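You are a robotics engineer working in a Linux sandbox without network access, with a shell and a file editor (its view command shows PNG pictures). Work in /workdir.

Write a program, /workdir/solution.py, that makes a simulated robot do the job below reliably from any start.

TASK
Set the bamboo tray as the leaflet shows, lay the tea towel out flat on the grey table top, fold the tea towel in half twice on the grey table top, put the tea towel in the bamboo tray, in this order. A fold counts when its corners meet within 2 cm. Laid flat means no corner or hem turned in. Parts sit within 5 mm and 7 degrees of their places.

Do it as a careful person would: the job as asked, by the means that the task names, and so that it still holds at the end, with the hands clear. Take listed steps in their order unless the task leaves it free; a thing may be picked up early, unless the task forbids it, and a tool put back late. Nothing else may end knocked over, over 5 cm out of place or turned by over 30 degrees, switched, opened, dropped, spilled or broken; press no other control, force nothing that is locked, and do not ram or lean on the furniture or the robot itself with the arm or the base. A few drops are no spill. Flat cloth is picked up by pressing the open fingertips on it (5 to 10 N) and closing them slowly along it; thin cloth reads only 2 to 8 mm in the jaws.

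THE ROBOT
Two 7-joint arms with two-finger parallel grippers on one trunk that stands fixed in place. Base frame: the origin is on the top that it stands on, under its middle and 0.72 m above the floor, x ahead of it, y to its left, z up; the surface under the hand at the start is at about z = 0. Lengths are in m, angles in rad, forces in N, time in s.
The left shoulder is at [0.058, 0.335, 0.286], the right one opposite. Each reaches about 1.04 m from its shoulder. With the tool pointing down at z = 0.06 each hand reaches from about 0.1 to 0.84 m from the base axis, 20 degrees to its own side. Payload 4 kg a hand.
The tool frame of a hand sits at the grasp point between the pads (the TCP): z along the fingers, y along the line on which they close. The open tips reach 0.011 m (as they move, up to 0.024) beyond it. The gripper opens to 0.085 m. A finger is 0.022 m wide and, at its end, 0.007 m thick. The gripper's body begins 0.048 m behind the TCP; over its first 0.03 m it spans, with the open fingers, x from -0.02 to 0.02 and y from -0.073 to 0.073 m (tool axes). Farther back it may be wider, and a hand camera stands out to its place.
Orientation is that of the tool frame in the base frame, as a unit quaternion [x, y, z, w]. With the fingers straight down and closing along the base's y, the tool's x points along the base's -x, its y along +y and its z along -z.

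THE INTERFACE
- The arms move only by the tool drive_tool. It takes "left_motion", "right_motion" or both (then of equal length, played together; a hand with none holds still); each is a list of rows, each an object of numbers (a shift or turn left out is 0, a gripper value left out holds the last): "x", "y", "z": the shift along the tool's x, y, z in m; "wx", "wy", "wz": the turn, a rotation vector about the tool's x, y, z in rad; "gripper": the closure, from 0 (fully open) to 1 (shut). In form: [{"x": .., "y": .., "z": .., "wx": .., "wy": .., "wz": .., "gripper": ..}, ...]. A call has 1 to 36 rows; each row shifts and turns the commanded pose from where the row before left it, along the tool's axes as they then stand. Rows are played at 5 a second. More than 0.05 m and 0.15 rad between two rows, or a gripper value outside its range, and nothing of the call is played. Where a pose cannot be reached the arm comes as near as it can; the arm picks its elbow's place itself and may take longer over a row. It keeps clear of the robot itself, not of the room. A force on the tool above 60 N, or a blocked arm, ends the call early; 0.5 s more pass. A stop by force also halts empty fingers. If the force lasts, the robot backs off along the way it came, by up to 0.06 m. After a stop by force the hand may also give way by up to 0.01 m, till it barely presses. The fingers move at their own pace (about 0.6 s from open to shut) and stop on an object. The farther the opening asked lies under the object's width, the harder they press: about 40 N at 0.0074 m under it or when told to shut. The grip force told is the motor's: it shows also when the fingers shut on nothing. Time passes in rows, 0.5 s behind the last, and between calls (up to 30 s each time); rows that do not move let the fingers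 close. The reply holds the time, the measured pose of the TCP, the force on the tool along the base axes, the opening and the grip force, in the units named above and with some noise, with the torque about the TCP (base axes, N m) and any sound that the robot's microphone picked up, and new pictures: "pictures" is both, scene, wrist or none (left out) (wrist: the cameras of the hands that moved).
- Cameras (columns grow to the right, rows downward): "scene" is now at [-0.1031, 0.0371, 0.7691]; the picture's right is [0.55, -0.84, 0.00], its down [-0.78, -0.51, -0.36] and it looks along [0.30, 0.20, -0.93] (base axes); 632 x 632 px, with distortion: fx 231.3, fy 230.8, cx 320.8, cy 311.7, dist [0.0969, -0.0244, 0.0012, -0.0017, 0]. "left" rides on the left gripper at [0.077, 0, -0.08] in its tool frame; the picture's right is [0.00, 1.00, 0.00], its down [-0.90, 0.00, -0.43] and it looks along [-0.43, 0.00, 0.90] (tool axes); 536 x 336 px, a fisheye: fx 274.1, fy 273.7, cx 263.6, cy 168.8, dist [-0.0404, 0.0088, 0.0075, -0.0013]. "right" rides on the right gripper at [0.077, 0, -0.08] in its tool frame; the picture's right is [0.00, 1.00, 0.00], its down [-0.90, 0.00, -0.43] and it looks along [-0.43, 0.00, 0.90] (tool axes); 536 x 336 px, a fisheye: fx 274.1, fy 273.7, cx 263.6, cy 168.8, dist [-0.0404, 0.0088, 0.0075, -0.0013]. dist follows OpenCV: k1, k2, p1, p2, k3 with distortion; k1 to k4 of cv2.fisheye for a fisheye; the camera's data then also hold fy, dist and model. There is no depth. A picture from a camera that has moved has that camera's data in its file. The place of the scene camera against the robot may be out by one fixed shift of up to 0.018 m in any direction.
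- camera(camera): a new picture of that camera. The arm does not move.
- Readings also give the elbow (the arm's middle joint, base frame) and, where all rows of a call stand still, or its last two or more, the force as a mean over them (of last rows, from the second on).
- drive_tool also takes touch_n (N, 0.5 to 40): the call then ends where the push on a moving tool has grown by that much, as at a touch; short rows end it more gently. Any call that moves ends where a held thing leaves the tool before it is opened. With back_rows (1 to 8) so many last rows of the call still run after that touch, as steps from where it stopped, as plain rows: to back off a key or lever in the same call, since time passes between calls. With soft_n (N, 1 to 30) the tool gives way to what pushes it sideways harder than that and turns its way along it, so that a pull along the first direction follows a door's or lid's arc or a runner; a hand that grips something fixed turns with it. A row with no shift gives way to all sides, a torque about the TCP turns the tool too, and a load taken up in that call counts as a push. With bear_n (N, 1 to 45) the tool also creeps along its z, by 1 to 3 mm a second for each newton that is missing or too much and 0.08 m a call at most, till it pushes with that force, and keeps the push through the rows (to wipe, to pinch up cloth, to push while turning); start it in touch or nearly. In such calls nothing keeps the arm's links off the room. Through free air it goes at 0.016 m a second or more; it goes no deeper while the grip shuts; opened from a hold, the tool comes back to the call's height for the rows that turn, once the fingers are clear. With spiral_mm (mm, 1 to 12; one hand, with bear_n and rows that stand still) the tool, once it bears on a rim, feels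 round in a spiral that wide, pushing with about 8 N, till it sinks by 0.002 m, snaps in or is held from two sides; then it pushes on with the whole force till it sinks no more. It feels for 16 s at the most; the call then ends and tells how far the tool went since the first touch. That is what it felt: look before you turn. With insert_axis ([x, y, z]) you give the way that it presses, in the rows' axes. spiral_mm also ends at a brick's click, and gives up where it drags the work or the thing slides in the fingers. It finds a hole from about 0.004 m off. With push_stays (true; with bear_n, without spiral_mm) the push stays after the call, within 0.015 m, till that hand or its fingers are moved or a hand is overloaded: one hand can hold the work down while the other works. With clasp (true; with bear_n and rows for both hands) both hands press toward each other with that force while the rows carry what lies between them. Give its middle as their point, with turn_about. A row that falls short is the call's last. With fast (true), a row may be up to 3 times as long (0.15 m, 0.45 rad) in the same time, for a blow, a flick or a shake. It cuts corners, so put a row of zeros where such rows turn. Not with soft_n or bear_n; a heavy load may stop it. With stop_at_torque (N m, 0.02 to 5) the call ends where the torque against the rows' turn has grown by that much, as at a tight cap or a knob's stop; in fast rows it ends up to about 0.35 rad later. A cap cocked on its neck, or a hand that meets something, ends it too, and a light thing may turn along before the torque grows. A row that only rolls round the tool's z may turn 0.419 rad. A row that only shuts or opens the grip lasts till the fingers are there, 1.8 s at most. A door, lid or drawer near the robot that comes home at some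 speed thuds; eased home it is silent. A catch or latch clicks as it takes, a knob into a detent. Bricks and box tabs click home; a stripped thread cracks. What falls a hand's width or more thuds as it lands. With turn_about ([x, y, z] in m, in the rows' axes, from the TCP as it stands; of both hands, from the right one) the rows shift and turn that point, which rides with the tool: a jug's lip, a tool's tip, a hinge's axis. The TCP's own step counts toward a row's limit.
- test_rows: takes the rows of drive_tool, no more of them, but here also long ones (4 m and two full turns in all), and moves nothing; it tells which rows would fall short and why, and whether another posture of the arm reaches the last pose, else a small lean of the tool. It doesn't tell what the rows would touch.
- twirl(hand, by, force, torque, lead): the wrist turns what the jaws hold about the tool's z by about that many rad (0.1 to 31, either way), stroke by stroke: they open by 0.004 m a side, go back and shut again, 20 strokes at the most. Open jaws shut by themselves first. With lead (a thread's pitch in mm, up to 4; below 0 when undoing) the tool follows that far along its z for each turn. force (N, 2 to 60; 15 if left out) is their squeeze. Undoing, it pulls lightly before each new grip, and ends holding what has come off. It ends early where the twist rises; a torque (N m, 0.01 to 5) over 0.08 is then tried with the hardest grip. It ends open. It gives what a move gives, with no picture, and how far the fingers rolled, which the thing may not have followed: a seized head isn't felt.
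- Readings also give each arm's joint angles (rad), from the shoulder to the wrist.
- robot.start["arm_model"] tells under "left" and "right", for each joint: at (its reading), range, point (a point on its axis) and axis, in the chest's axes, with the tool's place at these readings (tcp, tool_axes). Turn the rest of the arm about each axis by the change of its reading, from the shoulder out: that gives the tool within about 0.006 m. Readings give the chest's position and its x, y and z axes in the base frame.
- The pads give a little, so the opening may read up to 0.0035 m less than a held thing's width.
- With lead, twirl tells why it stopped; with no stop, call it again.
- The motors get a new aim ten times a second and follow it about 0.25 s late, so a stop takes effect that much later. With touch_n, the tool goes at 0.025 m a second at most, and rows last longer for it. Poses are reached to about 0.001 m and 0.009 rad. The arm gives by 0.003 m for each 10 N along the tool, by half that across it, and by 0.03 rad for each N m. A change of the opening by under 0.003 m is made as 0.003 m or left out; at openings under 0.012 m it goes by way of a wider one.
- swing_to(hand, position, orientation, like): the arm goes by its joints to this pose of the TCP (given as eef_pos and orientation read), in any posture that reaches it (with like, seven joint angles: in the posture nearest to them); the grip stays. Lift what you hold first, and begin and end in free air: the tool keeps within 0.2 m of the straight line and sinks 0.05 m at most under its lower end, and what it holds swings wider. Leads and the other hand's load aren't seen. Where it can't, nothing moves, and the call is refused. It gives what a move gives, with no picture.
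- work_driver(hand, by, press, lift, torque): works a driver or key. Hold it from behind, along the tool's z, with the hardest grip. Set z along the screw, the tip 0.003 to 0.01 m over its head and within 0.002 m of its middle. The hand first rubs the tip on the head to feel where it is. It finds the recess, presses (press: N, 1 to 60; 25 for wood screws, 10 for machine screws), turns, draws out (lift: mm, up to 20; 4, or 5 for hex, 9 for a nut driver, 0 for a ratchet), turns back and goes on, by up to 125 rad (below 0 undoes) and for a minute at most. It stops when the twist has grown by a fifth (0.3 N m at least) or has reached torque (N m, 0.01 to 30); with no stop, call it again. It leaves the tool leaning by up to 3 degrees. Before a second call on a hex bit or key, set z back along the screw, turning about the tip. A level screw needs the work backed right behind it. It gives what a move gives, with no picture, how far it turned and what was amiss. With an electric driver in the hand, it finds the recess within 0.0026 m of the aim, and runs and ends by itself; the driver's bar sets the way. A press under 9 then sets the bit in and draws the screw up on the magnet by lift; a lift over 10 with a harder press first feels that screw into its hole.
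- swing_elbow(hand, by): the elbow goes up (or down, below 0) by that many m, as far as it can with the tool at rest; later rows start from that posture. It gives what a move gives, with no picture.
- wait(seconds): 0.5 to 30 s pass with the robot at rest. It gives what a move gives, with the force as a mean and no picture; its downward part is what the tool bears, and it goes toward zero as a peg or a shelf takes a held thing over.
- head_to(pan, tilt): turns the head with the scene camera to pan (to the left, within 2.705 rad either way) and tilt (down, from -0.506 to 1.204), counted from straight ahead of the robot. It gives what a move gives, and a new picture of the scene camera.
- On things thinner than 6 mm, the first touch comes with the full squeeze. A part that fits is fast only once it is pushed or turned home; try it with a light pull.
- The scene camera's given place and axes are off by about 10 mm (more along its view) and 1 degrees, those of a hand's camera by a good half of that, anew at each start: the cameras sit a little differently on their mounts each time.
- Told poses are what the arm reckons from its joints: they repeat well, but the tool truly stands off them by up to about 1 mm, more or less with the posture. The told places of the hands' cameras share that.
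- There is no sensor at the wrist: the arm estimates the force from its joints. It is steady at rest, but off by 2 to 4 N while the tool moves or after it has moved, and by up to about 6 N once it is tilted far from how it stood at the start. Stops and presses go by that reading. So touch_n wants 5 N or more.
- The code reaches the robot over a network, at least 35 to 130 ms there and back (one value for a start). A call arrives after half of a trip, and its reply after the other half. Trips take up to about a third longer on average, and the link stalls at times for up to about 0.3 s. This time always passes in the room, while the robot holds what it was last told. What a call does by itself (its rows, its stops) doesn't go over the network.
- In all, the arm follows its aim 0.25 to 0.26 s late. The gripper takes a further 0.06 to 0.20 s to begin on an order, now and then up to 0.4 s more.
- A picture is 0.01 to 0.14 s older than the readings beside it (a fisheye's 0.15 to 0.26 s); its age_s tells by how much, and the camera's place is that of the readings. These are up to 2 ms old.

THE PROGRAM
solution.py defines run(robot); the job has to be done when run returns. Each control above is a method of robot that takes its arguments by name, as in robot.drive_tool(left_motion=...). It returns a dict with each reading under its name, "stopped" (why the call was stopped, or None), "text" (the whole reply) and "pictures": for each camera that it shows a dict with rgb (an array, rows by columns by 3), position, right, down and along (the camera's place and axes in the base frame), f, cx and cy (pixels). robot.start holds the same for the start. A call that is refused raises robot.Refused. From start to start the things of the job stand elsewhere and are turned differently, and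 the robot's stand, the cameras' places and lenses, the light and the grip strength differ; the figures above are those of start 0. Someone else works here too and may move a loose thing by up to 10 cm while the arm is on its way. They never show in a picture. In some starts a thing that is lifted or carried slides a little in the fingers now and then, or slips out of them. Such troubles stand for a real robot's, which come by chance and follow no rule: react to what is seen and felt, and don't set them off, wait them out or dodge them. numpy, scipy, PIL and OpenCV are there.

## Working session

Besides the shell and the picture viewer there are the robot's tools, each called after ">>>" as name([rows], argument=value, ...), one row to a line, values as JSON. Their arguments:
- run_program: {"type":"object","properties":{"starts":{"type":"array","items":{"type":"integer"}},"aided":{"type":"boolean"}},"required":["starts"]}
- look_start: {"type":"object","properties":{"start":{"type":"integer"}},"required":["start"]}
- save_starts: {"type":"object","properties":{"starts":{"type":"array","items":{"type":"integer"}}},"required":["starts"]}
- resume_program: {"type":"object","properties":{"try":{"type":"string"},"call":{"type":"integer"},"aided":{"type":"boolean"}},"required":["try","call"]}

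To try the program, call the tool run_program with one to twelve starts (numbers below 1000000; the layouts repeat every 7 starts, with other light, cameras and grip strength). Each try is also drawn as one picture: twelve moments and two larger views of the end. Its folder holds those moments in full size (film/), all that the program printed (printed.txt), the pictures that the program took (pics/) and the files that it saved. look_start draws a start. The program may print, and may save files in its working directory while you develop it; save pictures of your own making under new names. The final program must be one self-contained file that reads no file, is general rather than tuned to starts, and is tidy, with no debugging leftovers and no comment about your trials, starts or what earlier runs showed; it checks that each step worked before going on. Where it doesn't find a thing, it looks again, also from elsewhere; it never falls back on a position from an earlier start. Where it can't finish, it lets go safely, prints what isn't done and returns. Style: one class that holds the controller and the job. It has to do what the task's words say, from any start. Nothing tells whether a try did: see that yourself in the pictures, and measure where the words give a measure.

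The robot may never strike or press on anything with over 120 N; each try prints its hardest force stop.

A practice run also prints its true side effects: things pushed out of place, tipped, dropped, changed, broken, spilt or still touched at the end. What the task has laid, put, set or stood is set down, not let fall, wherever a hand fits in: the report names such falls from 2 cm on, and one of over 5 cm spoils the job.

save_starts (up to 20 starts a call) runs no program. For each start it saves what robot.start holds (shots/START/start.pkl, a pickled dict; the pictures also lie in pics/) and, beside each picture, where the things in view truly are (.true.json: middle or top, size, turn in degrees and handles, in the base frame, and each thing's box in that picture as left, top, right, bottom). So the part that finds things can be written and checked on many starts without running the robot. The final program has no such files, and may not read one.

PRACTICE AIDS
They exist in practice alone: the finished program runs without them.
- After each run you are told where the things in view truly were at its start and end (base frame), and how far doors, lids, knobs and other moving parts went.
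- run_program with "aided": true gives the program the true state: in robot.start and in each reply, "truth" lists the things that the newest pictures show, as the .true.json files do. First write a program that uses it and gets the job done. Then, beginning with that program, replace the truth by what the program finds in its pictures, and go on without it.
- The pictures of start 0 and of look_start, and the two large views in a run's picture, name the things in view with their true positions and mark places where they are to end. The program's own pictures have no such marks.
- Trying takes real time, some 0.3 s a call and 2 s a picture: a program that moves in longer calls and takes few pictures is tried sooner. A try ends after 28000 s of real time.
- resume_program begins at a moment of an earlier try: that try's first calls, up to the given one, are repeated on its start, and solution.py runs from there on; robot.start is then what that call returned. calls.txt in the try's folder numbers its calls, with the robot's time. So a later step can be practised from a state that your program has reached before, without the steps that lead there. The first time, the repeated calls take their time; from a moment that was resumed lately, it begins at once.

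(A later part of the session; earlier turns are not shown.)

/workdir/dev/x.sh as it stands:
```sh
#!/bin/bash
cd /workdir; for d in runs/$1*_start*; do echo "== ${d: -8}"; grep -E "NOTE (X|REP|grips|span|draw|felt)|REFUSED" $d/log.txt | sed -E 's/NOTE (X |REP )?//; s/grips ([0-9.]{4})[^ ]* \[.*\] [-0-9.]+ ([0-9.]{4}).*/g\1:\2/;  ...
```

```bash
cd /workdir; dev/x.sh 055; RES=0.0026 python3 dev/ts.py 7 055_start62 055_start63 055_start64 055_start65 055_start66 055_start68
```

```text
== _start62
draw;short60 0.06;0.48;g0.38:0.38;s0.43;0.57;g0.43:0.23;s0.25;0.83;g0.37:0.15;0.82;g0.37:0.24;s0.26;0.88;g0.45:0.22;0.87;g0.39:0.26;s0.26
  open 304 0:2/1/z4 1*3/-1/z10 2*1/3/z8 3:1/0/z1 seen 29 True;FLAT 304  z [4 10 8 1] 0.99 0.012
  FOLD1 319 01:2/-2|11 23:5/-77|78 z [1 12 11 1] 0.51 0.021;felt 0.0016
  FOLD2 344 01:0/3|9 02:3/11|15 03:11/-65|67 12:3/8|9 13:11/-68|69 23:8/-76|77 z [12 3 3 1] 0.27 0.053
  IRON2 352 01:1/1|1 02:4/9|10 03:13/-67|69 12:3/8|9 13:13/-68|69 23:10/-76|77 z [4 3 3 1] 0.27 0.052;felt 0.0011
  STOWED 381 01:-1/7|7 02:-11/13|17 12:-9/6|11 13:90/76|117 z [9 8 9 7] 0.28 0.05;
== _start63
draw;short60 0.06;0.48;g0.38:0.38;s0.43;0.59;g0.44:0.24;s0.25;0.46;g0.29:0.24;s0.24;0.87;g0.46:0.23;s0.23
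  open 295 0:-1/0/z3 1*16/-10/z1 2*11/-4/z1 3:1/1/z14 seen 13 True;g0.39:0.27;s0.26;0.47;g0.35:0.35;s0.42;0.67;
== _start64
draw;long60 0.075;0.49;g0.36:0.36;s0.43;0.57;g0.41:0.27;s0.28;0.92;g0.40:0.24;s0.26;0.84;g0.38:0.23;s0.24
  open 301 0:2/1/z7 1*39/6/z19 2*8/3/z15 3:3/-1/z1 seen 29 True;g0.46:0.20;s0.20;0.85;g0.39:0.23;s0.23
  open 333 0:1/4/z0 1*18/1/z14 2*9/3/z16 3:2/-0/z1 seen 13 False;
== _start65
draw;long60 0.075;0.54;g0.38:0.38;s0.42;0.59;g0.41:0.27;s0.27
  open 302 0:-3/4/z2 1*2/-2/z5 2*7/5/z14 3:2/-0/z1 seen 9 True;g0.45:0.21
  open 313 0*-4/2/z1 1:2/-2/z4 2:7/4/z14 3*2/3/z1 seen 7 True;g0.42:0.20
  open 324 0*-3/2/z1 1:3/-1/z3 2:8/4/z14 3*3/5/z1 seen 4 False;g0.42:0.19;s0.20;0.94;g0.46:0.21;s0.20;0.37;g0.23:0.17;0.38;g0.24:0.18;s0.18;0.51;
== _start66
draw;long35 0.06;0.54;g0.37:0.37;s0.41;0.58;g0.41:0.29;s0.29;0.87;g0.44:0.23;s0.23
  open 264 0*-2/-2/z1 1:37/-12/z1 2:2/3/z2 3*4/-3/z6 seen 17 True;g0.40:0.26;s0.27
  open 280 0:-3/2/z1 1*27/0/z22 2*6/2/z15 3:2/1/z1 seen 16 True;g0.45:0.23;s0.24;0.94;g0.41:0.27;s0.27
  open 313 0:-1/-1/z1 1*38/4/z14 2*8/2/z18 3:2/1/z1 seen 27 True;g0.45:0.24;s0.24;0.92;
== _start67
tray the timer was not found standing on the table;
== _start68
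draw;short60 0.075;0.53;g0.39:0.39;s0.43;0.57;g0.44:0.24;s0.25;0.41;g0.25:0.18;s0.20;0.58;g0.33:0.17;s0.17;0.77;g0.34:0.18;s0.18;0.46;g0.37:0.37;s0.43;0.51;
== _start69
draw;short60 0.075;0.5;g0.38:0.38;s0.43;0.58;g0.45:0.17;s0.17;0.85;g0.33:0.21;s0.22;0.83;g0.32:0.21;s0.21;0.73;draw;0.34;draw;0.34;g0.22:0.18;s0.18;0.24;
== _start70
draw;short60 0.06;0.51;g0.39:0.39;s0.43;0.58;g0.45:0.24;s0.26;0.8;g0.31:0.18;0.77;g0.29:0.17;s0.17;0.68;draw;0.48;g0.38:0.38;s0.43;0.58;g0.47:0.19;s0.19;0.8;
== _start71
draw;long35 0.075;0.51;g0.39:0.39;s0.43;0.59;g0.40:0.28;0.59;g0.32:0.18;s0.18;0.86;g0.35:0.20;s0.21;0.89;g0.34:0.20;s0.20;0.92;g0.39:0.24;s0.24
  open 310 0:-3/-0/z1 1*1/0/z2 2*5/-2/z1 3:53/6/z1 seen 24 True;g0.43:0.20
  open 321 0:-3/-1/z1 1*1/-3/z5 2*5/-3/z2 3:51/8/z1 seen 24 True;FLAT 321  z [1 5 2 1] 0.97 0.014
  FOLD1 336 01:-2/-15|17 23:-4/2|5 z [1 8 4 2] 0.51 0.021;felt 0.0006
  FOLD2 361 01:-2/-15|15 02:-1/2|5 03:-8/-17|20 12:1/17|17 13:-6/-2|7 23:-8/-19|21 z [1 3 6 6] 0.27 0.038
  IRON2 369 01:-2/-15|15 02:-2/2|4 03:-13/-14|19 12:0/17|17 13:-11/1|11 23:-11/-16|19 z [1 3 4 5] 0.28 0.027;felt 0.0003
  STOWED 398 01:13/-5|14 02:-1/-4|5 03:14/-18|24 12:-15/1|15 13:1/-13|14 23:16/-14|21 z [7 9 9 11] 0.28 0.027;
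== _start72
draw;long60 0.06;0.52;g0.38:0.38;s0.43;0.57;g0.42:0.18;0.56;g0.31:0.24;s0.28;0.82;g0.46:0.24;s0.24;0.91;g0.39:0.25;s0.26
  open 346 0:-5/5/z3 1*55/-4/z15 2*6/1/z11 3:4/1/z10 seen 27 False;g0.44:0.23;s0.23;0.95;g0.39:0.26;s0.26;0.89;
== _start73
draw;long60 0.06;0.52;g0.39:0.39;s0.43;0.59;g0.41:0.27;0.58;g0.33:0.32;s0.33
  open 273 0:-2/2/z1 1*26/1/z24 2*8/7/z16 3:8/-3/z15 seen 18 True;g0.45:0.23;s0.23;0.92;g0.38:0.23;s0.23
  open 305 0:-1/-1/z-7 1*65/-12/z16 2*15/14/z19 3:5/-2/z11 seen 29 False;g0.44:0.23;s0.23;0.95;g0.41:0.27;s0.27
  open 338 0:-2/2/z1 1*44/-1/z9 2*15/19/z18 3:6/-4/z12 seen 26 True;FLAT 338  z [1 9 18 12] 0.98 0.019
  FOLD1 353 01:33/42|54 23:-19/-12|29 z [3 12 20 1] 0.52 0.021;felt -0.0001
  FOLD2 378 01:30/-28|43 02:3/-4|12 03:-2/-16|22 12:-27/24|36 13:-32/12|34 23:-5/-12|14 z [16 4 5 1] 0.27 0.026
  IRON2 386 01:32/-36|48 02:6/-5|8 03:1/-16|16 12:-25/31|40 13:-31/20|37 23:-6/-11|13 z [3 4 4 1] 0.26 0.026;felt 0.0045
  STOWED 412 01:-30/37|48 02:-8/4|9 03:-2/16|17 12:22/-33|41 13:28/-21|36 23:6/13|14 z [-3 5 -3 -7] 0.27 0.027;
```

View /workdir/v/a.png

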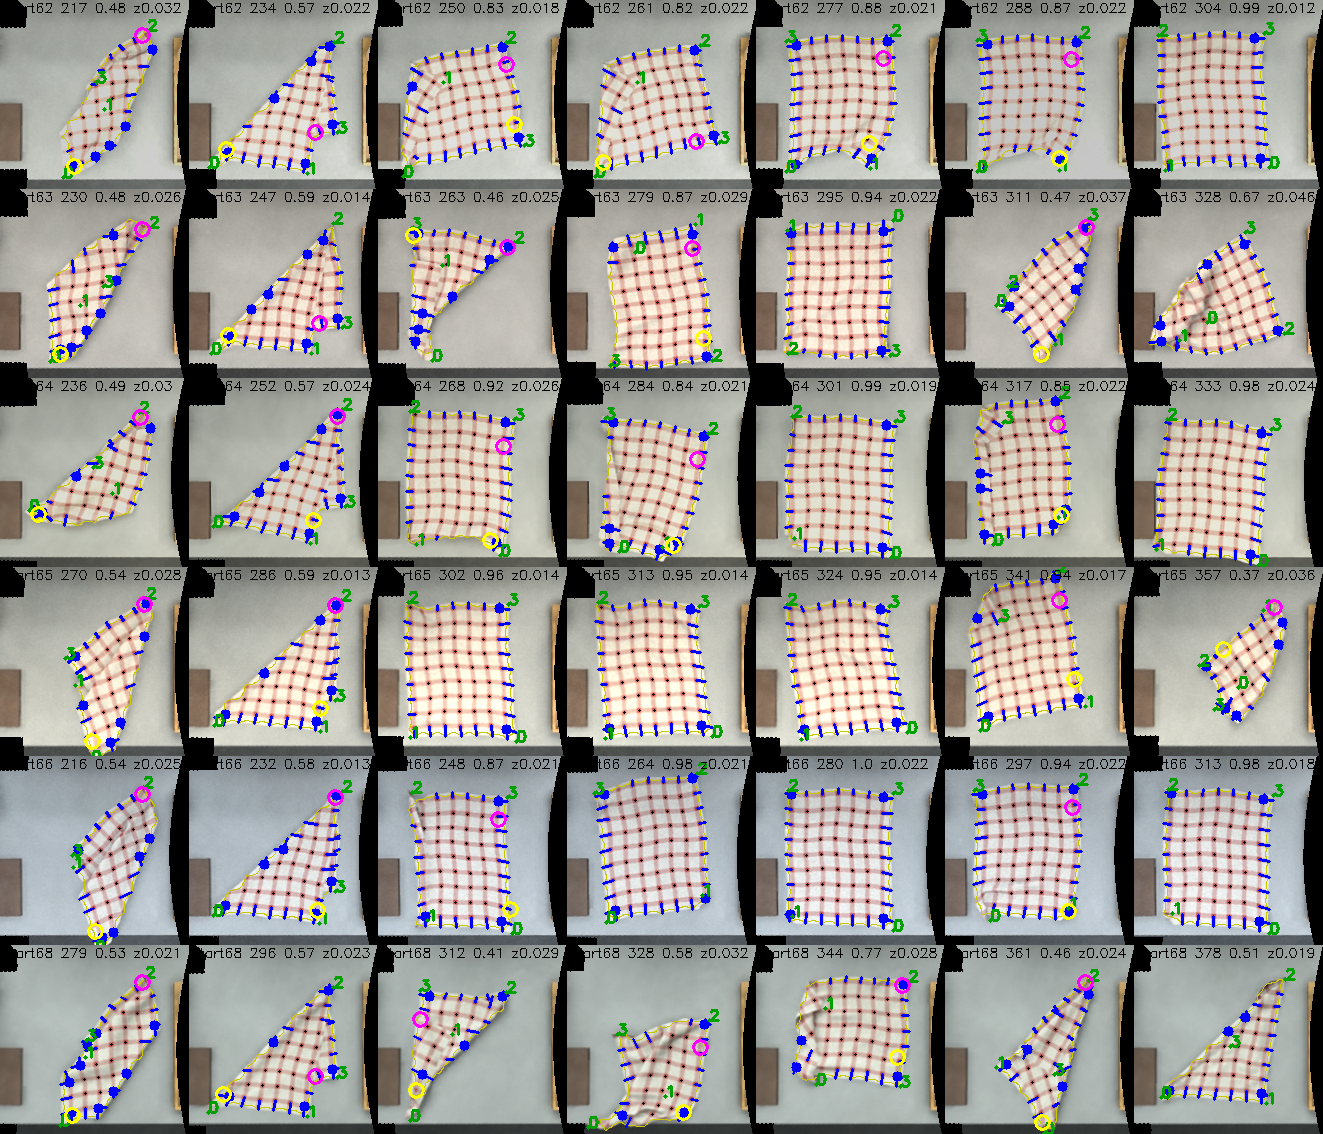

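```bash
cd /workdir; ls runs | awk -F_ '{a[$1]=a[$1]" "$2$3} END{for(k in a) print k,a[k]}' | sort | sed 's/start//g' | tr '\n' ';' | cut -c1-1800; echo; ls -lt --time-style=+%H:%M dev/*.py | awk '{print $6,$7,$5}' | tr '\n' ';' ; echo; grep -h -E "REP (FLAT|FOLD1)" runs/04[0-9]*/log.txt runs/05[0-3]*/log.txt | cut -c10-90 | head -70
```

```text
002  1;003  0;004  0;005  3 5;006  0 1 2 3 4 5 6;007  12 2 4 6;008  4 5;009  5;010  5;011  5;012  5;013  5;014  5;015  5;016  5;017  5;018  5;019  5;020  5;021  5;022  5;023  5;024  5;025  5;026  5;027  5;028  5;029  5;030  10 11 2 4 8 9;031  11 4 5;032  10 11 4 8;033  5;034  4;035  14 15 16 17 18 19 20;036  16;037  16;038  16;039  18;040  19;041  19;042  19;043  19;044  19;045  19;046  19;047  18;048  19;049  19;050  21 22 23 24 25 26 27;051  28 29 30 31 32 33 34 35 36 37;052  16;053  38 39 40 41 42 43 44 45 46 47 48 49;054  50 51 52 53 54 55 56 57 58 59 60 61;055  62 63 64 65 66 67 68 69 70 71 72 73;

06:22 dev/job.py 79307;06:22 dev/t11.py 1251;06:22 dev/c4.py 2060;06:21 dev/t12.py 675;06:19 dev/t13.py 705;05:42 dev/sub.py 420;05:42 dev/c3.py 1946;05:40 dev/ov.py 422;05:32 dev/ins.py 1622;05:09 dev/harness.py 9530;05:09 dev/c2.py 1654;04:46 dev/exp.py 3968;04:46 dev/body.py 1719;04:46 dev/k1.py 1719;04:41 dev/t10.py 522;04:39 dev/seq.py 602;04:38 dev/pf.py 835;04:00 dev/fake.py 2055;03:59 dev/c1.py 4498;03:57 dev/pt.py 575;03:54 dev/corn.py 795;02:23 dev/full.py 173;02:14 dev/b4.py 1192;02:03 dev/b3.py 263;02:01 dev/hold.py 908;01:50 dev/b2.py 1296;01:30 dev/b1.py 75;01:30 dev/tv.py 1756;01:30 dev/tz.py 926;01:30 dev/ts.py 1381;01:30 dev/t9.py 1016;01:30 dev/t8.py 645;01:30 dev/t7.py 508;01:30 dev/t6.py 582;01:30 dev/t5.py 795;01:30 dev/t4.py 691;01:30 dev/t3.py 559;01:30 dev/t2.py 307;01:30 dev/t1.py 776;01:30 dev/st.py 369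;01:30 dev/raw.py 723;01:30 dev/off.py 1043;01:30 dev/mont.py 605;01:30 dev/mkres.py 866;01:30 dev/lay.py 716;01:30 dev/lat.py 763;01:30 dev/geo.py 1794;01:30 dev/flat.py 915;01:30 dev/e9.py 706;01:30 dev/e8.py 272;01:30 dev/e7.py 871;01:30 dev/e6.py 990;01:30 dev/e5.py 874;01:30 dev/e4.py 738;01:30 dev/e3.py 993;01:30 dev/e26.py 457;01:30 dev/e25.py 631;01:30 dev/e24.py 482;01:30 dev/e23.py 311;01:30 dev/e22.py 319;01:30 dev/e21.py 1196;01:30 dev/e20.py 1080;01:30 dev/e2.py 1958;01:30 dev/e19.py 617;01:30 dev/e18.py 1034;01:30 dev/e17.py 1057;01:30 dev/e16.py 1238;01:30 dev/e15.py 537;01:30 dev/e14.py 1159;01:30 dev/e13.py 832;01:30 dev/e12.py 1205;01:30 dev/e11.py 631;01:30 dev/e10.py 1654;01:30 dev/e1.py 1368;01:30 dev/crop.py 550;01:30 dev/cal0.py 3774;01:30 dev/base.py 6791;
FLAT 18  z [1, 5, 5, 1] 1.0 0.007
FOLD1 37 01:4/-24|24 23:4/4|14 z [1, 3, 14, 1] 0.51 0.019
FLAT 17  z [1, 5, 5, 1] 1.0 0.007
FOLD1 42 01:0/0|15 23:-1/-9|10 z [1, 1, 5, 1] 0.52 0.019
FOLD1 41 01:8/-11|21 23:2/-4|4 z [1, 17, 2, 1] 0.51 0.017
FLAT 341  z [9, 18, 6, 6] 1.0 0.018
FOLD1 389 01:7/25|27 23:67/-13|69 z [8, 3, 7, 5] 0.47 0.02
FLAT 322  z [1, 2, 2, 9] 1.0 0.009
FOLD1 369 01:-6/-8|13 23:4/-16|18 z [10, 2, 1, 10] 0.52 0.02
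FLAT 491  z [7, 8, 5, 12] 1.0 0.012
FOLD1 538 01:-0/0|8 23:-3/1|3 z [6, 6, 5, 4] 0.52 0.018
FLAT 662  z [7, 2, 6, 8] 0.99 0.009
FOLD1 709 01:0/-0|13 23:-11/-25|35 z [1, 1, 1, 23] 0.51 0.023
FLAT 343  z [7, 17, 9, 22] 1.0 0.022
FOLD1 380 01:36/18|40 23:2/-15|15 z [5, 3, 10, 7] 0.55 0.018
FLAT 616  z [6, 4, 6, 1] 0.99 0.008
FOLD1 663 01:-28/-9|30 23:16/28|37 z [10, 1, 3, 21] 0.51 0.021
FLAT 358  z [3, 1, 3, 18] 1.0 0.018
FOLD1 395 01:6/-11|13 23:-8/-13|17 z [3, 1, 1, 8] 0.52 0.018
FLAT 749  z [7, 12, 1, 1] 1.0 0.012
FOLD1 786 01:4/-10|11 23:7/-6|24 z [6, 9, 23, 1] 0.52 0.023
FLAT 1021  z [6, 8, 1, 1] 0.99 0.01
FOLD1 1058 01:-4/13|13 23:8/-6|23 z [6, 5, 22, 1] 0.52 0.022
FLAT 4  z [4, 8, 14, 3] 0.99 0.014
FOLD1 21 01:-6/16|19 23:-7/7|16 z [1, 10, 13, 1] 0.52 0.018
```

```bash
cd /workdir; grep -A22 "def lay_out" dev/src_0545/55_spread.py; grep -A12 "def fold_lengthwise" dev/src_0545/60_fold.py; grep -E -B1 -A12 "NOTE X tray" runs/055_start67/log.txt | cut -c1-200 | head; tail -42 runs/055_start67/log.txt | cut -c1-170 | head -30
```

```text
    def lay_out(self, middle, direction, span, skew, sense):
        """Lifts the towel with both hands, pulls it taut between them and lays it down, the same side up, behind them."""
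        if not self.pinch(self.pair(middle, 0.024, direction, span, skew), self.PINCH):
            return
        centre, slant = self.spot(0.29, 0.2), self.edge[0] + np.pi / 4
        self.follow_pairs(self.pair(middle, 0.12, direction, span, skew),
                          self.pair((middle + centre) / 2, 0.28, (direction + slant) / 2, span, skew),
                          self.pair(centre, 0.38, slant, span, skew))
        if all(self.has_cloth(hand) for hand in HANDS):
            self.follow_pairs(self.pair(centre, 0.38, slant, 0.44, skew), step=0.002, touch_n=5)
        span = np.linalg.norm(self.here("left")[:2] - self.here("right")[:2]) - 0.006
        self.note('span',span,self.width('left'),self.width('right'))
        if span > 0.345:
            direction, sense, reach, drop = slant, 1, 0, 0.25
        elif span + 2 * self.ASIDE > 0.31:
            direction, reach, drop = self.edge[0] + np.pi / 2, 0.14 - self.ACROSS, 0.29 - self.ACROSS
        else:
            direction, reach, drop = self.edge[0], 0.18 + 0.006 * sense - self.ACROSS, 0.37 - self.ACROSS
        forward = sense * self.heading(direction + np.pi / 2)
        if all(self.has_cloth(hand) for hand in HANDS):
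            way = [(-drop, drop + 0.04), (-0.9 * drop, drop + 0.01), (-0.7 * drop, 0.85 * drop), (-0.3 * drop, 0.4 * drop),
                   (0.012, 0.05), (0, 0.036)]
            self.follow_pairs(*(self.pair(centre + (reach + ahead) * forward, z, direction, span, skew) for ahead, z in way),
    def fold_lengthwise(self, towel, margins):
        """Lifts the towel's long middle line with both hands till the halves hang together, and lays them down."""
        near, far = self.towel_corners(towel, margins).mean(0)
        middle, direction, span = (near + far) / 2, self.bearing(far - near), np.linalg.norm(far - near) - 0.1
        if not self.pinch(self.pair(middle, 0.024, direction, span, 0), 0.055):
            return False
        way = [(0.2, 0.185), (0.22, 0.17), (0.262, 0.139), (0.318, 0.086), (0.36, 0.034)]
        self.follow_pairs(self.pair(middle, 0.17, direction, span, 0),
                          *(self.pair(self.spot(along, 0.2), z, self.edge[0] + np.pi / 2, span, 0) for along, z in way), step=0.02)
        if self.both_hold():
            self.comb_out(HANDS, self.heading(self.edge[0]))
        return True

NOTE find timer 0.1869 0.4218 0.1394 0.0
NOTE X tray the timer was not found standing on the table
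NOTE find timer 0.178 0.4344 0.1321 0.0
197 drive_tool t302/262  l[0.3132, -0.2403, 0.2703] w0.0849 F[0.2, -1.0, -0.5] q[0.5, 0.3, -0.3, 1.6, 0.1, 1.2, -1.5] 
198 wait t303/262 {'seconds': 0.5} 
199 camera left
200 drive_tool t306/264  l[0.3053, -0.2502, 0.27] w0.0849 F[1.1, -0.6, -1.0] q[0.3, 0.4, -0.6, 1.5, 0.2, 1.3, -0.2] 
201 wait t307/265 {'seconds': 0.5} 
202 camera left
203 drive_tool t310/267  l[0.2947, -0.2425, 0.2707] w0.0849 F[-0.2, -0.1, -0.9] q[0.1, 0.5, -0.9, 1.5, 0.4, 1.3, 1.0] 
204 wait t311/268 {'seconds': 0.5} 
205 camera left
NOTE find timer 0.1457 0.4289 0.0833 0.0
206 drive_tool t317/273  l[0.5618, -0.1695, 0.2697] w0.0849 F[-0.8, -0.3, -0.3] q[0.1, 0.4, -0.1, 1.5, 0.0, 1.3, -1.4] 
207 wait t318/273 {'seconds': 0.5} 
208 camera left
209 drive_tool t321/275  l[0.559, -0.1841, 0.2702] w0.0849 F[-0.8, -0.5, -0.8] q[-0.1, 0.4, -0.4, 1.4, 0.2, 1.3, -0.2] 
210 wait t322/276 {'seconds': 0.5} 
211 camera left
212 drive_tool t325/278  l[0.5467, -0.1822, 0.2703] w0.0849 F[0.0, -0.3, -0.7] q[-0.3, 0.5, -0.7, 1.5, 0.3, 1.3, 1.1] 
213 wait t326/279 {'seconds': 0.5} 
214 camera left
NOTE find timer 0.2114 0.5208 0.4428 0.0
215 drive_tool t330/283  l[0.2102, -0.0843, 0.2696] w0.0849 F[0.0, -0.5, -0.7] q[0.2, 0.0, -0.8, 2.0, 0.0, 1.1, -1.4] 
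216 wait t331/283 {'seconds': 0.5} 
217 camera left
218 drive_tool t334/287  l[0.1994, -0.0912, 0.2694] w0.0849 F[-0.8, -0.8, -0.3] q[0.3, 0.0, -0.8, 2.0, 0.0, 1.2, -0.0] 
219 wait t335/288 {'seconds': 0.5} 
220 camera left
221 drive_tool t338/290  l[0.1908, -0.0805, 0.2709] w0.0849 F[0.1, -1.8, -0.9] q[0.2, 0.0, -0.9, 2.0, 0.0, 1.2, 1.4] 
222 wait t339/291 {'seconds': 0.5} 
223 camera left
```

```bash
cd /workdir; cat src/35_rings.py; sed -n '/^150 /,/^197 /p' runs/055_start67/log.txt | cut -c1-190
```

```text
    # ------------------------------------------------------------------ round parts

    def ring_scores(self, views, centre, reach, z, radii, tint=None):
        """Points round the centre, and for each how well circles about it at height z follow edges in all views."""
        pitch = 0.001
        margin = round(max(radii) / pitch) + 4
        points = self.grid(centre, reach + margin * pitch, pitch)
        offsets = self.grid(np.zeros(2), margin * pitch, pitch)
        ring = sum(np.exp(-0.5 * ((np.linalg.norm(offsets, axis=-1) - radius) / (0.8 * pitch)) ** 2) for radius in radii)
        ring = (ring / ring.sum()).astype(np.float32)
        kernels = np.moveaxis(self.heading(2 * self.bearing(offsets)), -1, 0).astype(np.float32) * ring
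        total, seen = 0, 0
        for view in views:
            colours = np.log(self.sample(view, self.lifted(points, z)) + 15)
            if tint is not None:
                colours = (colours @ np.float32(tint))[..., None]
            gx, gy = (ndimage.gaussian_filter(colours, (0.8, 0.8, 0), order=order) for order in ((0, 1, 0), (1, 0, 0)))
            energy = (gx * gx + gy * gy).sum(-1)
            strongest = ndimage.maximum_filter(np.nan_to_num(energy), 5)
            weight = 1 / (strongest + 0.03 * np.sqrt(strongest) + 1e-6)
            for part, kernel in zip((gx * gx - gy * gy, 2 * gx * gy), kernels):
                total = total + cv2.filter2D(np.nan_to_num(part.sum(-1) * weight), -1, kernel)
            seen = seen + cv2.filter2D(np.isfinite(energy).astype(np.float32), -1, ring)
        inner = np.s_[margin:-margin, margin:-margin]
        return points[inner], (total / np.maximum(seen, 0.6 * len(views)))[inner]

    @staticmethod
    def peak(points, scores):
        """The place and the height of the highest score."""
        top = points.reshape(-1, 2)[scores.argmax()]
        weights = np.maximum(scores - 0.8 * scores.max(), 0) * (np.linalg.norm(points - top, axis=-1) < 0.003) + 1e-12
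        return np.average(points, (0, 1), np.dstack([weights] * 2)), scores.max()

    def part_scores(self, views, name, foot, reach):
        part = self.PARTS[name]
        return self.ring_scores(views, foot, reach, foot[2] + part["rim"], part["rings"], part.get("tint"))

    def part_near(self, views, name, foot, reach=0.008):
        """Where the part's foot stands if that is close to the given place, else None."""
        place, score = self.peak(*self.part_scores(views, name, foot, reach))
        self.note('near',name,place-foot[:2],score)
        return np.r_[place, foot[2]] if score > 0.22 and np.abs(place - foot[:2]).max() < reach - 0.002 else None

    def seat_of(self, name):
        part = self.PARTS[name]
        return np.r_[self.on_tray(self.WELLS[part["well"]]), part["seat"]]

    def free_wells(self):
        return [well for well in range(4) if all(self.PARTS[name]["well"] != well for name in self.placed)]

    def standing(self):
        """The foot of each part that is known to stand somewhere."""
        return {**self.loose, **{name: self.seat_of(name) for name in self.placed}}

    def find_parts(self, target, wanted):
        """Looks round the target from three sides for the parts that are not yet placed, the plainest first."""
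        yaw = self.bearing(target - self.foot("left"))
        views = [self.look_at("left", self.lifted(target, 0.03), 0.24, yaw + turn) for turn in (1.4, 0, -1.4)]
        self.loose = {}
        for name in ("lid", "timer", "cup", "bowl", "jar", "infuser"):
            if name in self.placed:
                continue
            finds = []
            for z in (0.0, self.FLOOR):
                points, scores = self.part_scores(views, name, self.lifted(target, z), 0.2)
                for other, foot in self.standing().items():
                    apart = self.PARTS[name]["rings"][0] + self.PARTS[other]["rings"][0] - 0.012
                    scores[np.linalg.norm(points - foot[:2], axis=-1) < apart] = 0
                place, score = self.peak(points, scores)
                finds.append((score, *place, z))
            self.note('find',name,*max(finds))
            if max(finds)[0] > 0.25:
                self.loose[name] = np.array(max(finds)[1:])
        return wanted in self.loose

    def search_parts(self, wanted, last_seen):
        """Finds the part: near where it was last seen, else anywhere on the free table."""
        others = [self.spot(along, inward) for along, inward in ((0.3, 0.14), (0.55, 0.2), (0.2, 0.3), (0.45, 0.3))]
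        if not any(self.find_parts(target[:2], wanted) for target in [last_seen] + others):
            raise RuntimeError(f"the {wanted} was not found standing on the table")

    def hand_points(self, pose, width):
        """Points on the fingers, the gripper's body and its camera."""
        gap, tip = width / 2, self.tip_reach(width)
        slices = [(0.011, gap, tip), (0.011, gap + 0.007, tip), (0.011, gap + 0.016, tip - 0.038),
                  (0.02, 0.6 * gap + 0.042, -0.042), (0.02, 0.073, -0.05), (0.035, 0.035, -0.05), (0.035, 0, -0.05)]
        points = [[x, y, z] for half, out, z in slices for x in (-half, 0, half) for y in (-out, out)]
        points += [[x, y, -0.065] for x in (0.055, 0.08, 0.1) for y in (-0.022, 0, 0.022)]
        return pose[:3] + np.array(points) @ self.tool_axes(pose).T

    def clearance(self, points, but=()):
        """The least gap between the points and the tray's rim or a standing part."""
        inside = np.abs(self.turned(points[:, :2] - self.tray[:2], -self.tray[2])) - self.TRAY
        gaps = [np.maximum(np.abs(inside.max(1) + 0.005) - 0.005, points[:, 2] - self.RIM)]
        for name, foot in self.standing().items():
            if name not in but:
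                part = self.PARTS[name]
                gaps.append(np.maximum(np.linalg.norm(points[:, :2] - foot[:2], axis=1) - part["rings"][0],
                                       points[:, 2] - foot[2] - part["height"]))
        return np.min(gaps)

    def roomy_yaw(self, tcp, width, liked, but=()):
        """The yaw near the liked one that leaves the left hand the most room at this place."""
        def merit(turn):
            pose = self.pose(tcp, tcp[2], liked + turn)
            twist = abs(self.wrap(pose[3] - self.outward("left", pose)))
            return min(self.clearance(self.hand_points(pose, width), but), 0.012) - 0.002 * abs(turn) - (twist > 2.7)

        return liked + max(np.radians(np.arange(-180, 180, 10)), key=merit)

    def carrying_height(self, start, end):
        """How high a carried part's foot has to be to pass from start to end."""
        way = np.linspace(start[:2], end[:2], 40)
        tops = [foot[2] + self.PARTS[other]["height"] for other, foot in self.standing().items()
                if np.linalg.norm(way - foot[:2], axis=1).min() < self.PARTS[other]["rings"][0] + 0.05]
        return max(tops + [self.RIM]) + 0.02

    def rise(self, hand, z):
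        pose = self.here(hand)
        self.move(hand, self.reachable(hand, self.pose(pose, max(z, pose[2]), pose[3], pose[4:])), step=0.03)

    def pick_part(self, name):
        """Grips the part where it stands; gives its foot's place in the tool's axes, or None if it isn't held."""
        part, foot = self.PARTS[name], self.loose.pop(name)
        opening = min(0.085, part["grip"] + 0.024)
        above = part["height"] - part["depth"] + self.tip_reach(part["grip"])
        yaw = self.roomy_yaw(foot + above * UP, opening, self.tray[2] - 0.5)
        hover = self.pose(foot[:2] - 0.012 * self.heading(yaw), max(0.11, foot[2] + part["height"] + 0.055), yaw)
        self.rise("left", 0.15)
        self.move("left", self.pose(hover, 0.15, yaw), hover, opening=opening)
        foot = self.part_near([self.look("left")], name, foot)
        if foot is None:
            return None
        self.move("left", self.pose(foot, hover[2] - 0.012, yaw))
        if not self.move("left", self.pose(foot, foot[2] + above, yaw), step=0.005, touch_n=7):
            return None
        self.set_opening(["left"], 0, rows=4)
        if not self.holds(name):
            self.set_opening(["left"], opening, rows=2)
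            return None
        pose = self.here("left")
        return (foot - pose[:3]) @ self.tool_axes(pose) * [1, 0, 1]

    def holds(self, name):
        return abs(self.width("left") - self.PARTS[name]["grip"]) < 0.004

    def carry(self, held, yaw, *feet, **options):
        """Takes the foot of the held part through these places."""
        axes = self.tool_axes(self.pose((0, 0), 0, yaw))
        return self.move("left", *(np.r_[foot - axes @ held, yaw, 0, 0] for foot in feet), **options)

    def lower(self, held, yaw, foot):
        """Lowers the held part toward this place till it touches; gives how far above the place that was."""
        self.carry(held, yaw, foot - 0.006 * UP, step=0.002, touch_n=5)
        return self.here("left")[2] - held[2] - foot[2]

    def mouth_for(self, view, name):
        """Where the part is to enter its well or vessel, if that shows where it is expected."""
        part, seat = self.PARTS[name], self.seat_of(name)
        if "into" in part:
            foot = self.part_near([view], part["into"], self.seat_of(part["into"]))
            if foot is None:
                return None
            return np.r_[foot[:2] + np.clip(seat - foot, -0.001, 0.001)[:2], foot[2] + self.PARTS[part["into"]]["height"]]
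        place, score = self.peak(*self.ring_scores([view], seat, 0.008, self.BLOCK, [self.WELL_RADII[part["well"]]]))
        self.note('well',name,place-seat[:2],score)
        return np.r_[place, self.BLOCK] if score > 0.3 and np.abs(place - seat[:2]).max() < 0.006 else None

    def place_part(self, name, held):
        """Carries the held part to its seat and lets it go there; False if it was lost or would not go in."""
        part = self.PARTS[name]
        below = [other for other in self.placed if self.PARTS[other]["well"] == part["well"]]
        top = max([self.RIM] + [self.PARTS[other]["seat"] + self.PARTS[other]["height"] for other in below])
        for _ in range(3):
            seat = self.seat_of(name)
            yaw = self.roomy_yaw(seat + held[2] * UP, part["grip"] + 0.02, self.tray[2], below)
            beside = self.on_tray(self.WELLS[part["well"]] - [0.01, 0.085])
            high = max(self.carrying_height(self.here("left"), beside), top + 0.02)
            self.rise("left", high + held[2])
            self.carry(held, yaw, self.lifted(beside, high), self.lifted(beside, top + 0.02), step=0.03)
            if not self.holds(name):
                return False
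            mouth = self.mouth_for(self.look("left"), name)
            if mouth is not None:
                break
            self.find_tray()
        else:
            return False
        self.carry(held, yaw, self.lifted(mouth[:2], top + 0.02), mouth + 0.014 * UP, step=0.02)
        if not self.holds(name):
            return False
        allowed = min(0.55 * (mouth[2] - seat[2]), 0.008)
        short = self.lower(held, yaw, self.lifted(mouth[:2], seat[2]))
        self.note('short',name,short)
        if allowed < short < mouth[2] - seat[2] + 0.006 and self.holds(name):
            self.drive({"left": [{}, {}]}, bear_n=8, spiral_mm=3)
            short = self.here("left")[2] - held[2] - seat[2]
            self.note('short',name,short,self.state['stopped'] or '')
        if not (-0.004 < short < allowed and self.holds(name)):
            return False
        self.set_opening(["left"], part["grip"] + 0.02, rows=3)
        return True

    def set_aside(self, name, held):
        """Stands the held part on the flat floor of the tray's recess, where it can be gripped anew."""
        yaw, spot = self.here("left")[3], self.lifted(self.on_tray(self.RECESS), self.FLOOR)
        high = self.carrying_height(self.here("left"), spot)
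        self.rise("left", high + held[2])
        self.carry(held, yaw, self.lifted(spot[:2], high), spot + 0.02 * UP, step=0.03)
        if self.holds(name):
            self.lower(held, yaw, spot - 0.006 * UP)
        self.set_opening(["left"], self.PARTS[name]["grip"] + 0.02, rows=3)

    def is_seated(self, name):
        """Looks at the part from close above, and at the tray from afar; a part beside its seat counts as loose."""
        part, seat, yaw = self.PARTS[name], self.seat_of(name), self.here("left")[3]
        high = max(0.135, seat[2] + part["height"] + 0.06)
        self.rise("left", high)
        for turn in (0, 1.5):
            facing = yaw - turn * np.sign(self.wrap(yaw - self.outward("left", self.here("left"))))
            self.move("left", self.pose(seat[:2] - 0.012 * self.heading(facing), high, facing), opening=0.085)
            view = self.look("left")
            self.find_tray([well for well in self.free_wells() if well != part["well"]])
            seat = self.seat_of(name)
            foot = self.part_near([view], name, seat, 0.014)
            if foot is not None:
                self.loose[name] = foot
                if np.linalg.norm(foot - seat) < 0.0045:
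                    return True
        return False

    def set_part(self, name):
        """Sets the part in its place; one that has once gone astray may lean, and is first stood on a flat floor."""
        last_seen, astray = self.spot(0.3, 0.14), False
        for _ in range(8):
            if name not in self.loose:
                self.rise("left", 0.18)
                self.search_parts(name, last_seen)
            last_seen = self.loose[name]
            held = self.pick_part(name)
            if held is None:
                continue
            may_lean = astray and np.linalg.norm(last_seen[:2] - self.on_tray(self.RECESS)) > 0.04
            if not may_lean and self.place_part(name, held):
                if self.is_seated(name):
                    self.placed.append(name)
                    del self.loose[name]
                    return
                last_seen = self.seat_of(name)
            else:
                if self.holds(name):
                    self.set_aside(name, held)
                last_seen = self.here("left")
                self.rise("left", 0.18)
                self.set_opening(["left"], 0.085)
            astray = True
        raise RuntimeError(f"the {name} could not be set in its place")

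    def note(self, *a):
        log('NOTE', *[x if isinstance(x, str) else r3(x, 4) for x in a])

    def mark(self, tag):
        rep(self, tag)
150 wait t231/209 {'seconds': 0.5} 
151 camera left
152 drive_tool t234/211  l[0.3709, -0.2903, 0.2703] w0.0549 F[-0.2, -1.2, -0.5] q[0.1, 0.6, -0.9, 1.4, 0.5, 1.4, 1.0] 
153 wait t235/212 {'seconds': 0.5} 
154 camera left
NOTE find timer 0.3804 0.3458 0.0751 0.006
NOTE find jar 0.385 0.4003 0.0976 0.006
155 drive_tool t237/215  l[0.3709, -0.2903, 0.2704] w0.0549 F[-0.2, -1.2, -0.5] q[0.1, 0.6, -0.9, 1.4, 0.5, 1.4, 1.0] 
156 drive_tool t242/217  l[0.341, -0.2076, 0.1128] w0.0549 F[-0.9, -0.8, -0.5] q[0.4, 0.5, -0.3, 1.9, 0.2, 0.7, -1.1] 
157 wait t243/218 {'seconds': 0.5} 
158 camera left
NOTE near jar [-0.0004, 0.0001] 0.3457
159 drive_tool t244/219  l[0.3522, -0.2136, 0.1012] w0.0549 F[-0.7, -1.4, -0.5] q[0.4, 0.5, -0.3, 1.9, 0.2, 0.7, -1.1] 
160 drive_tool t246/220 {'touch_n': 7} l[0.3519, -0.2138, 0.0548] w0.0549 F[-0.2, -1.1, -1.0] q[0.4, 0.6, -0.2, 2.0, 0.2, 0.6, -1.1] 
161 drive_tool t248/222  l[0.3518, -0.2138, 0.0547] w0.0321 F[-0.1, -1.0, -0.8] q[0.4, 0.6, -0.2, 2.0, 0.2, 0.6, -1.1] 
162 drive_tool t250/223  l[0.3524, -0.2137, 0.1478] w0.0321 F[-0.2, -0.7, -0.5] q[0.4, 0.5, -0.3, 1.9, 0.2, 0.8, -1.0] 
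163 drive_tool t253/226  l[0.68, -0.1272, 0.0926] w0.0321 F[0.4, -0.2, -0.8] q[-0.2, 0.7, -0.1, 1.6, 0.1, 0.9, -0.7] 
164 wait t254/227 {'seconds': 0.5} 
165 camera left
NOTE well jar [-0.0002, 0.0002] 0.577
166 drive_tool t256/229  l[0.6897, -0.0426, 0.081] w0.0321 F[0.2, 0.7, -1.3] q[-0.3, 0.7, -0.1, 1.7, 0.1, 0.8, -0.6] 
167 drive_tool t260/232 {'touch_n': 5} l[0.6904, -0.0423, 0.0549] w0.0321 F[-0.1, -0.7, -0.1] q[-0.3, 0.7, -0.1, 1.7, 0.1, 0.7, -0.6] stopped in row 17 (left hand): the force on the tool cha
NOTE short jar 0.0002
168 drive_tool t262/233  l[0.6907, -0.0424, 0.0546] w0.0507 F[0.4, -0.5, -1.5] q[-0.3, 0.7, -0.1, 1.7, 0.1, 0.7, -0.6] 
169 drive_tool t263/235  l[0.6897, -0.0424, 0.1353] w0.0507 F[-0.5, -1.0, -0.3] q[-0.3, 0.6, -0.1, 1.7, 0.1, 0.9, -0.6] 
170 drive_tool t264/235  l[0.6783, -0.0426, 0.1345] w0.0852 F[0.4, -0.5, -0.5] q[-0.3, 0.6, -0.1, 1.7, 0.1, 0.9, -0.6] 
171 wait t265/236 {'seconds': 0.5} 
172 camera left
173 drive_tool t268/238  l[0.638, -0.1428, 0.2204] w0.0852 F[0.4, -0.7, -1.1] q[-0.3, 0.5, -0.4, 1.5, 0.2, 1.2, 0.2] 
174 wait t269/239 {'seconds': 0.5} 
175 camera left
NOTE near jar [0.0005, -0.0006] 0.4629
176 drive_tool t270/240  l[0.6382, -0.1428, 0.2208] w0.0852 F[0.3, -0.6, -1.0] q[-0.3, 0.5, -0.4, 1.5, 0.2, 1.2, 0.2] 
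177 drive_tool t273/242  l[0.2866, -0.1856, 0.1335] w0.0465 F[-0.7, -0.5, -0.1] q[0.5, 0.4, -0.3, 2.0, 0.2, 0.8, -1.2] 
178 wait t274/242 {'seconds': 0.5} 
179 camera left
NOTE near timer [-0.0009, 0.0009] 0.4365
180 drive_tool t275/244  l[0.2976, -0.1903, 0.1211] w0.0465 F[-0.6, -1.1, -0.1] q[0.5, 0.5, -0.3, 2.0, 0.2, 0.7, -1.2] 
181 drive_tool t278/245 {'touch_n': 7} l[0.2983, -0.1899, 0.0737] w0.0465 F[-0.1, -0.8, -0.3] q[0.5, 0.6, -0.3, 2.0, 0.3, 0.6, -1.3] 
182 drive_tool t280/247  l[0.2983, -0.1899, 0.074] w0.0219 F[-0.1, -0.9, -0.1] q[0.5, 0.6, -0.3, 2.0, 0.3, 0.6, -1.3] 
183 drive_tool t281/247  l[0.2978, -0.1904, 0.112] w0.0219 F[0.0, -0.3, -0.5] q[0.5, 0.5, -0.3, 2.0, 0.2, 0.7, -1.2] 
184 drive_tool t282/249  l[0.4713, -0.1653, 0.1124] w0.0 F[-1.1, -1.9, 0.2] q[0.1, 0.5, -0.2, 1.9, 0.2, 0.7, -0.9] stopped in row 7 (left hand): the held thing left the tool; the commanded p
185 drive_tool t284/250  l[0.4707, -0.1651, 0.1805] w0.0 F[1.0, -0.4, -0.5] q[0.1, 0.4, -0.3, 1.8, 0.1, 0.9, -0.9] 
186 drive_tool t285/250  l[0.4707, -0.1653, 0.18] w0.0849 F[0.9, -0.4, -0.3] q[0.1, 0.4, -0.3, 1.8, 0.1, 0.9, -0.9] 
187 drive_tool t286/251  l[0.4707, -0.1653, 0.18] w0.0849 F[1.0, -0.4, -0.4] q[0.1, 0.4, -0.3, 1.8, 0.1, 0.9, -0.9] 
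188 drive_tool t287/252  l[0.4812, -0.1619, 0.2696] w0.0849 F[-0.6, -0.6, -0.8] q[0.2, 0.3, -0.1, 1.7, 0.0, 1.2, -1.4] 
189 wait t289/252 {'seconds': 0.5} 
190 camera left
191 drive_tool t292/255  l[0.4766, -0.1747, 0.2698] w0.0849 F[-0.5, -1.4, 0.3] q[0.0, 0.3, -0.4, 1.6, 0.1, 1.2, -0.1] 
192 wait t293/255 {'seconds': 0.5} 
193 camera left
194 drive_tool t296/258  l[0.4638, -0.171, 0.2704] w0.0849 F[0.2, -1.6, 0.1] q[-0.2, 0.4, -0.7, 1.6, 0.2, 1.2, 1.1] 
195 wait t297/258 {'seconds': 0.5} 
196 camera left
NOTE find timer 0.178 0.4344 0.1321 0.0
197 drive_tool t302/262  l[0.3132, -0.2403, 0.2703] w0.0849 F[0.2, -1.0, -0.5] q[0.5, 0.3, -0.3, 1.6, 0.1, 1.2, -1.5] 
```

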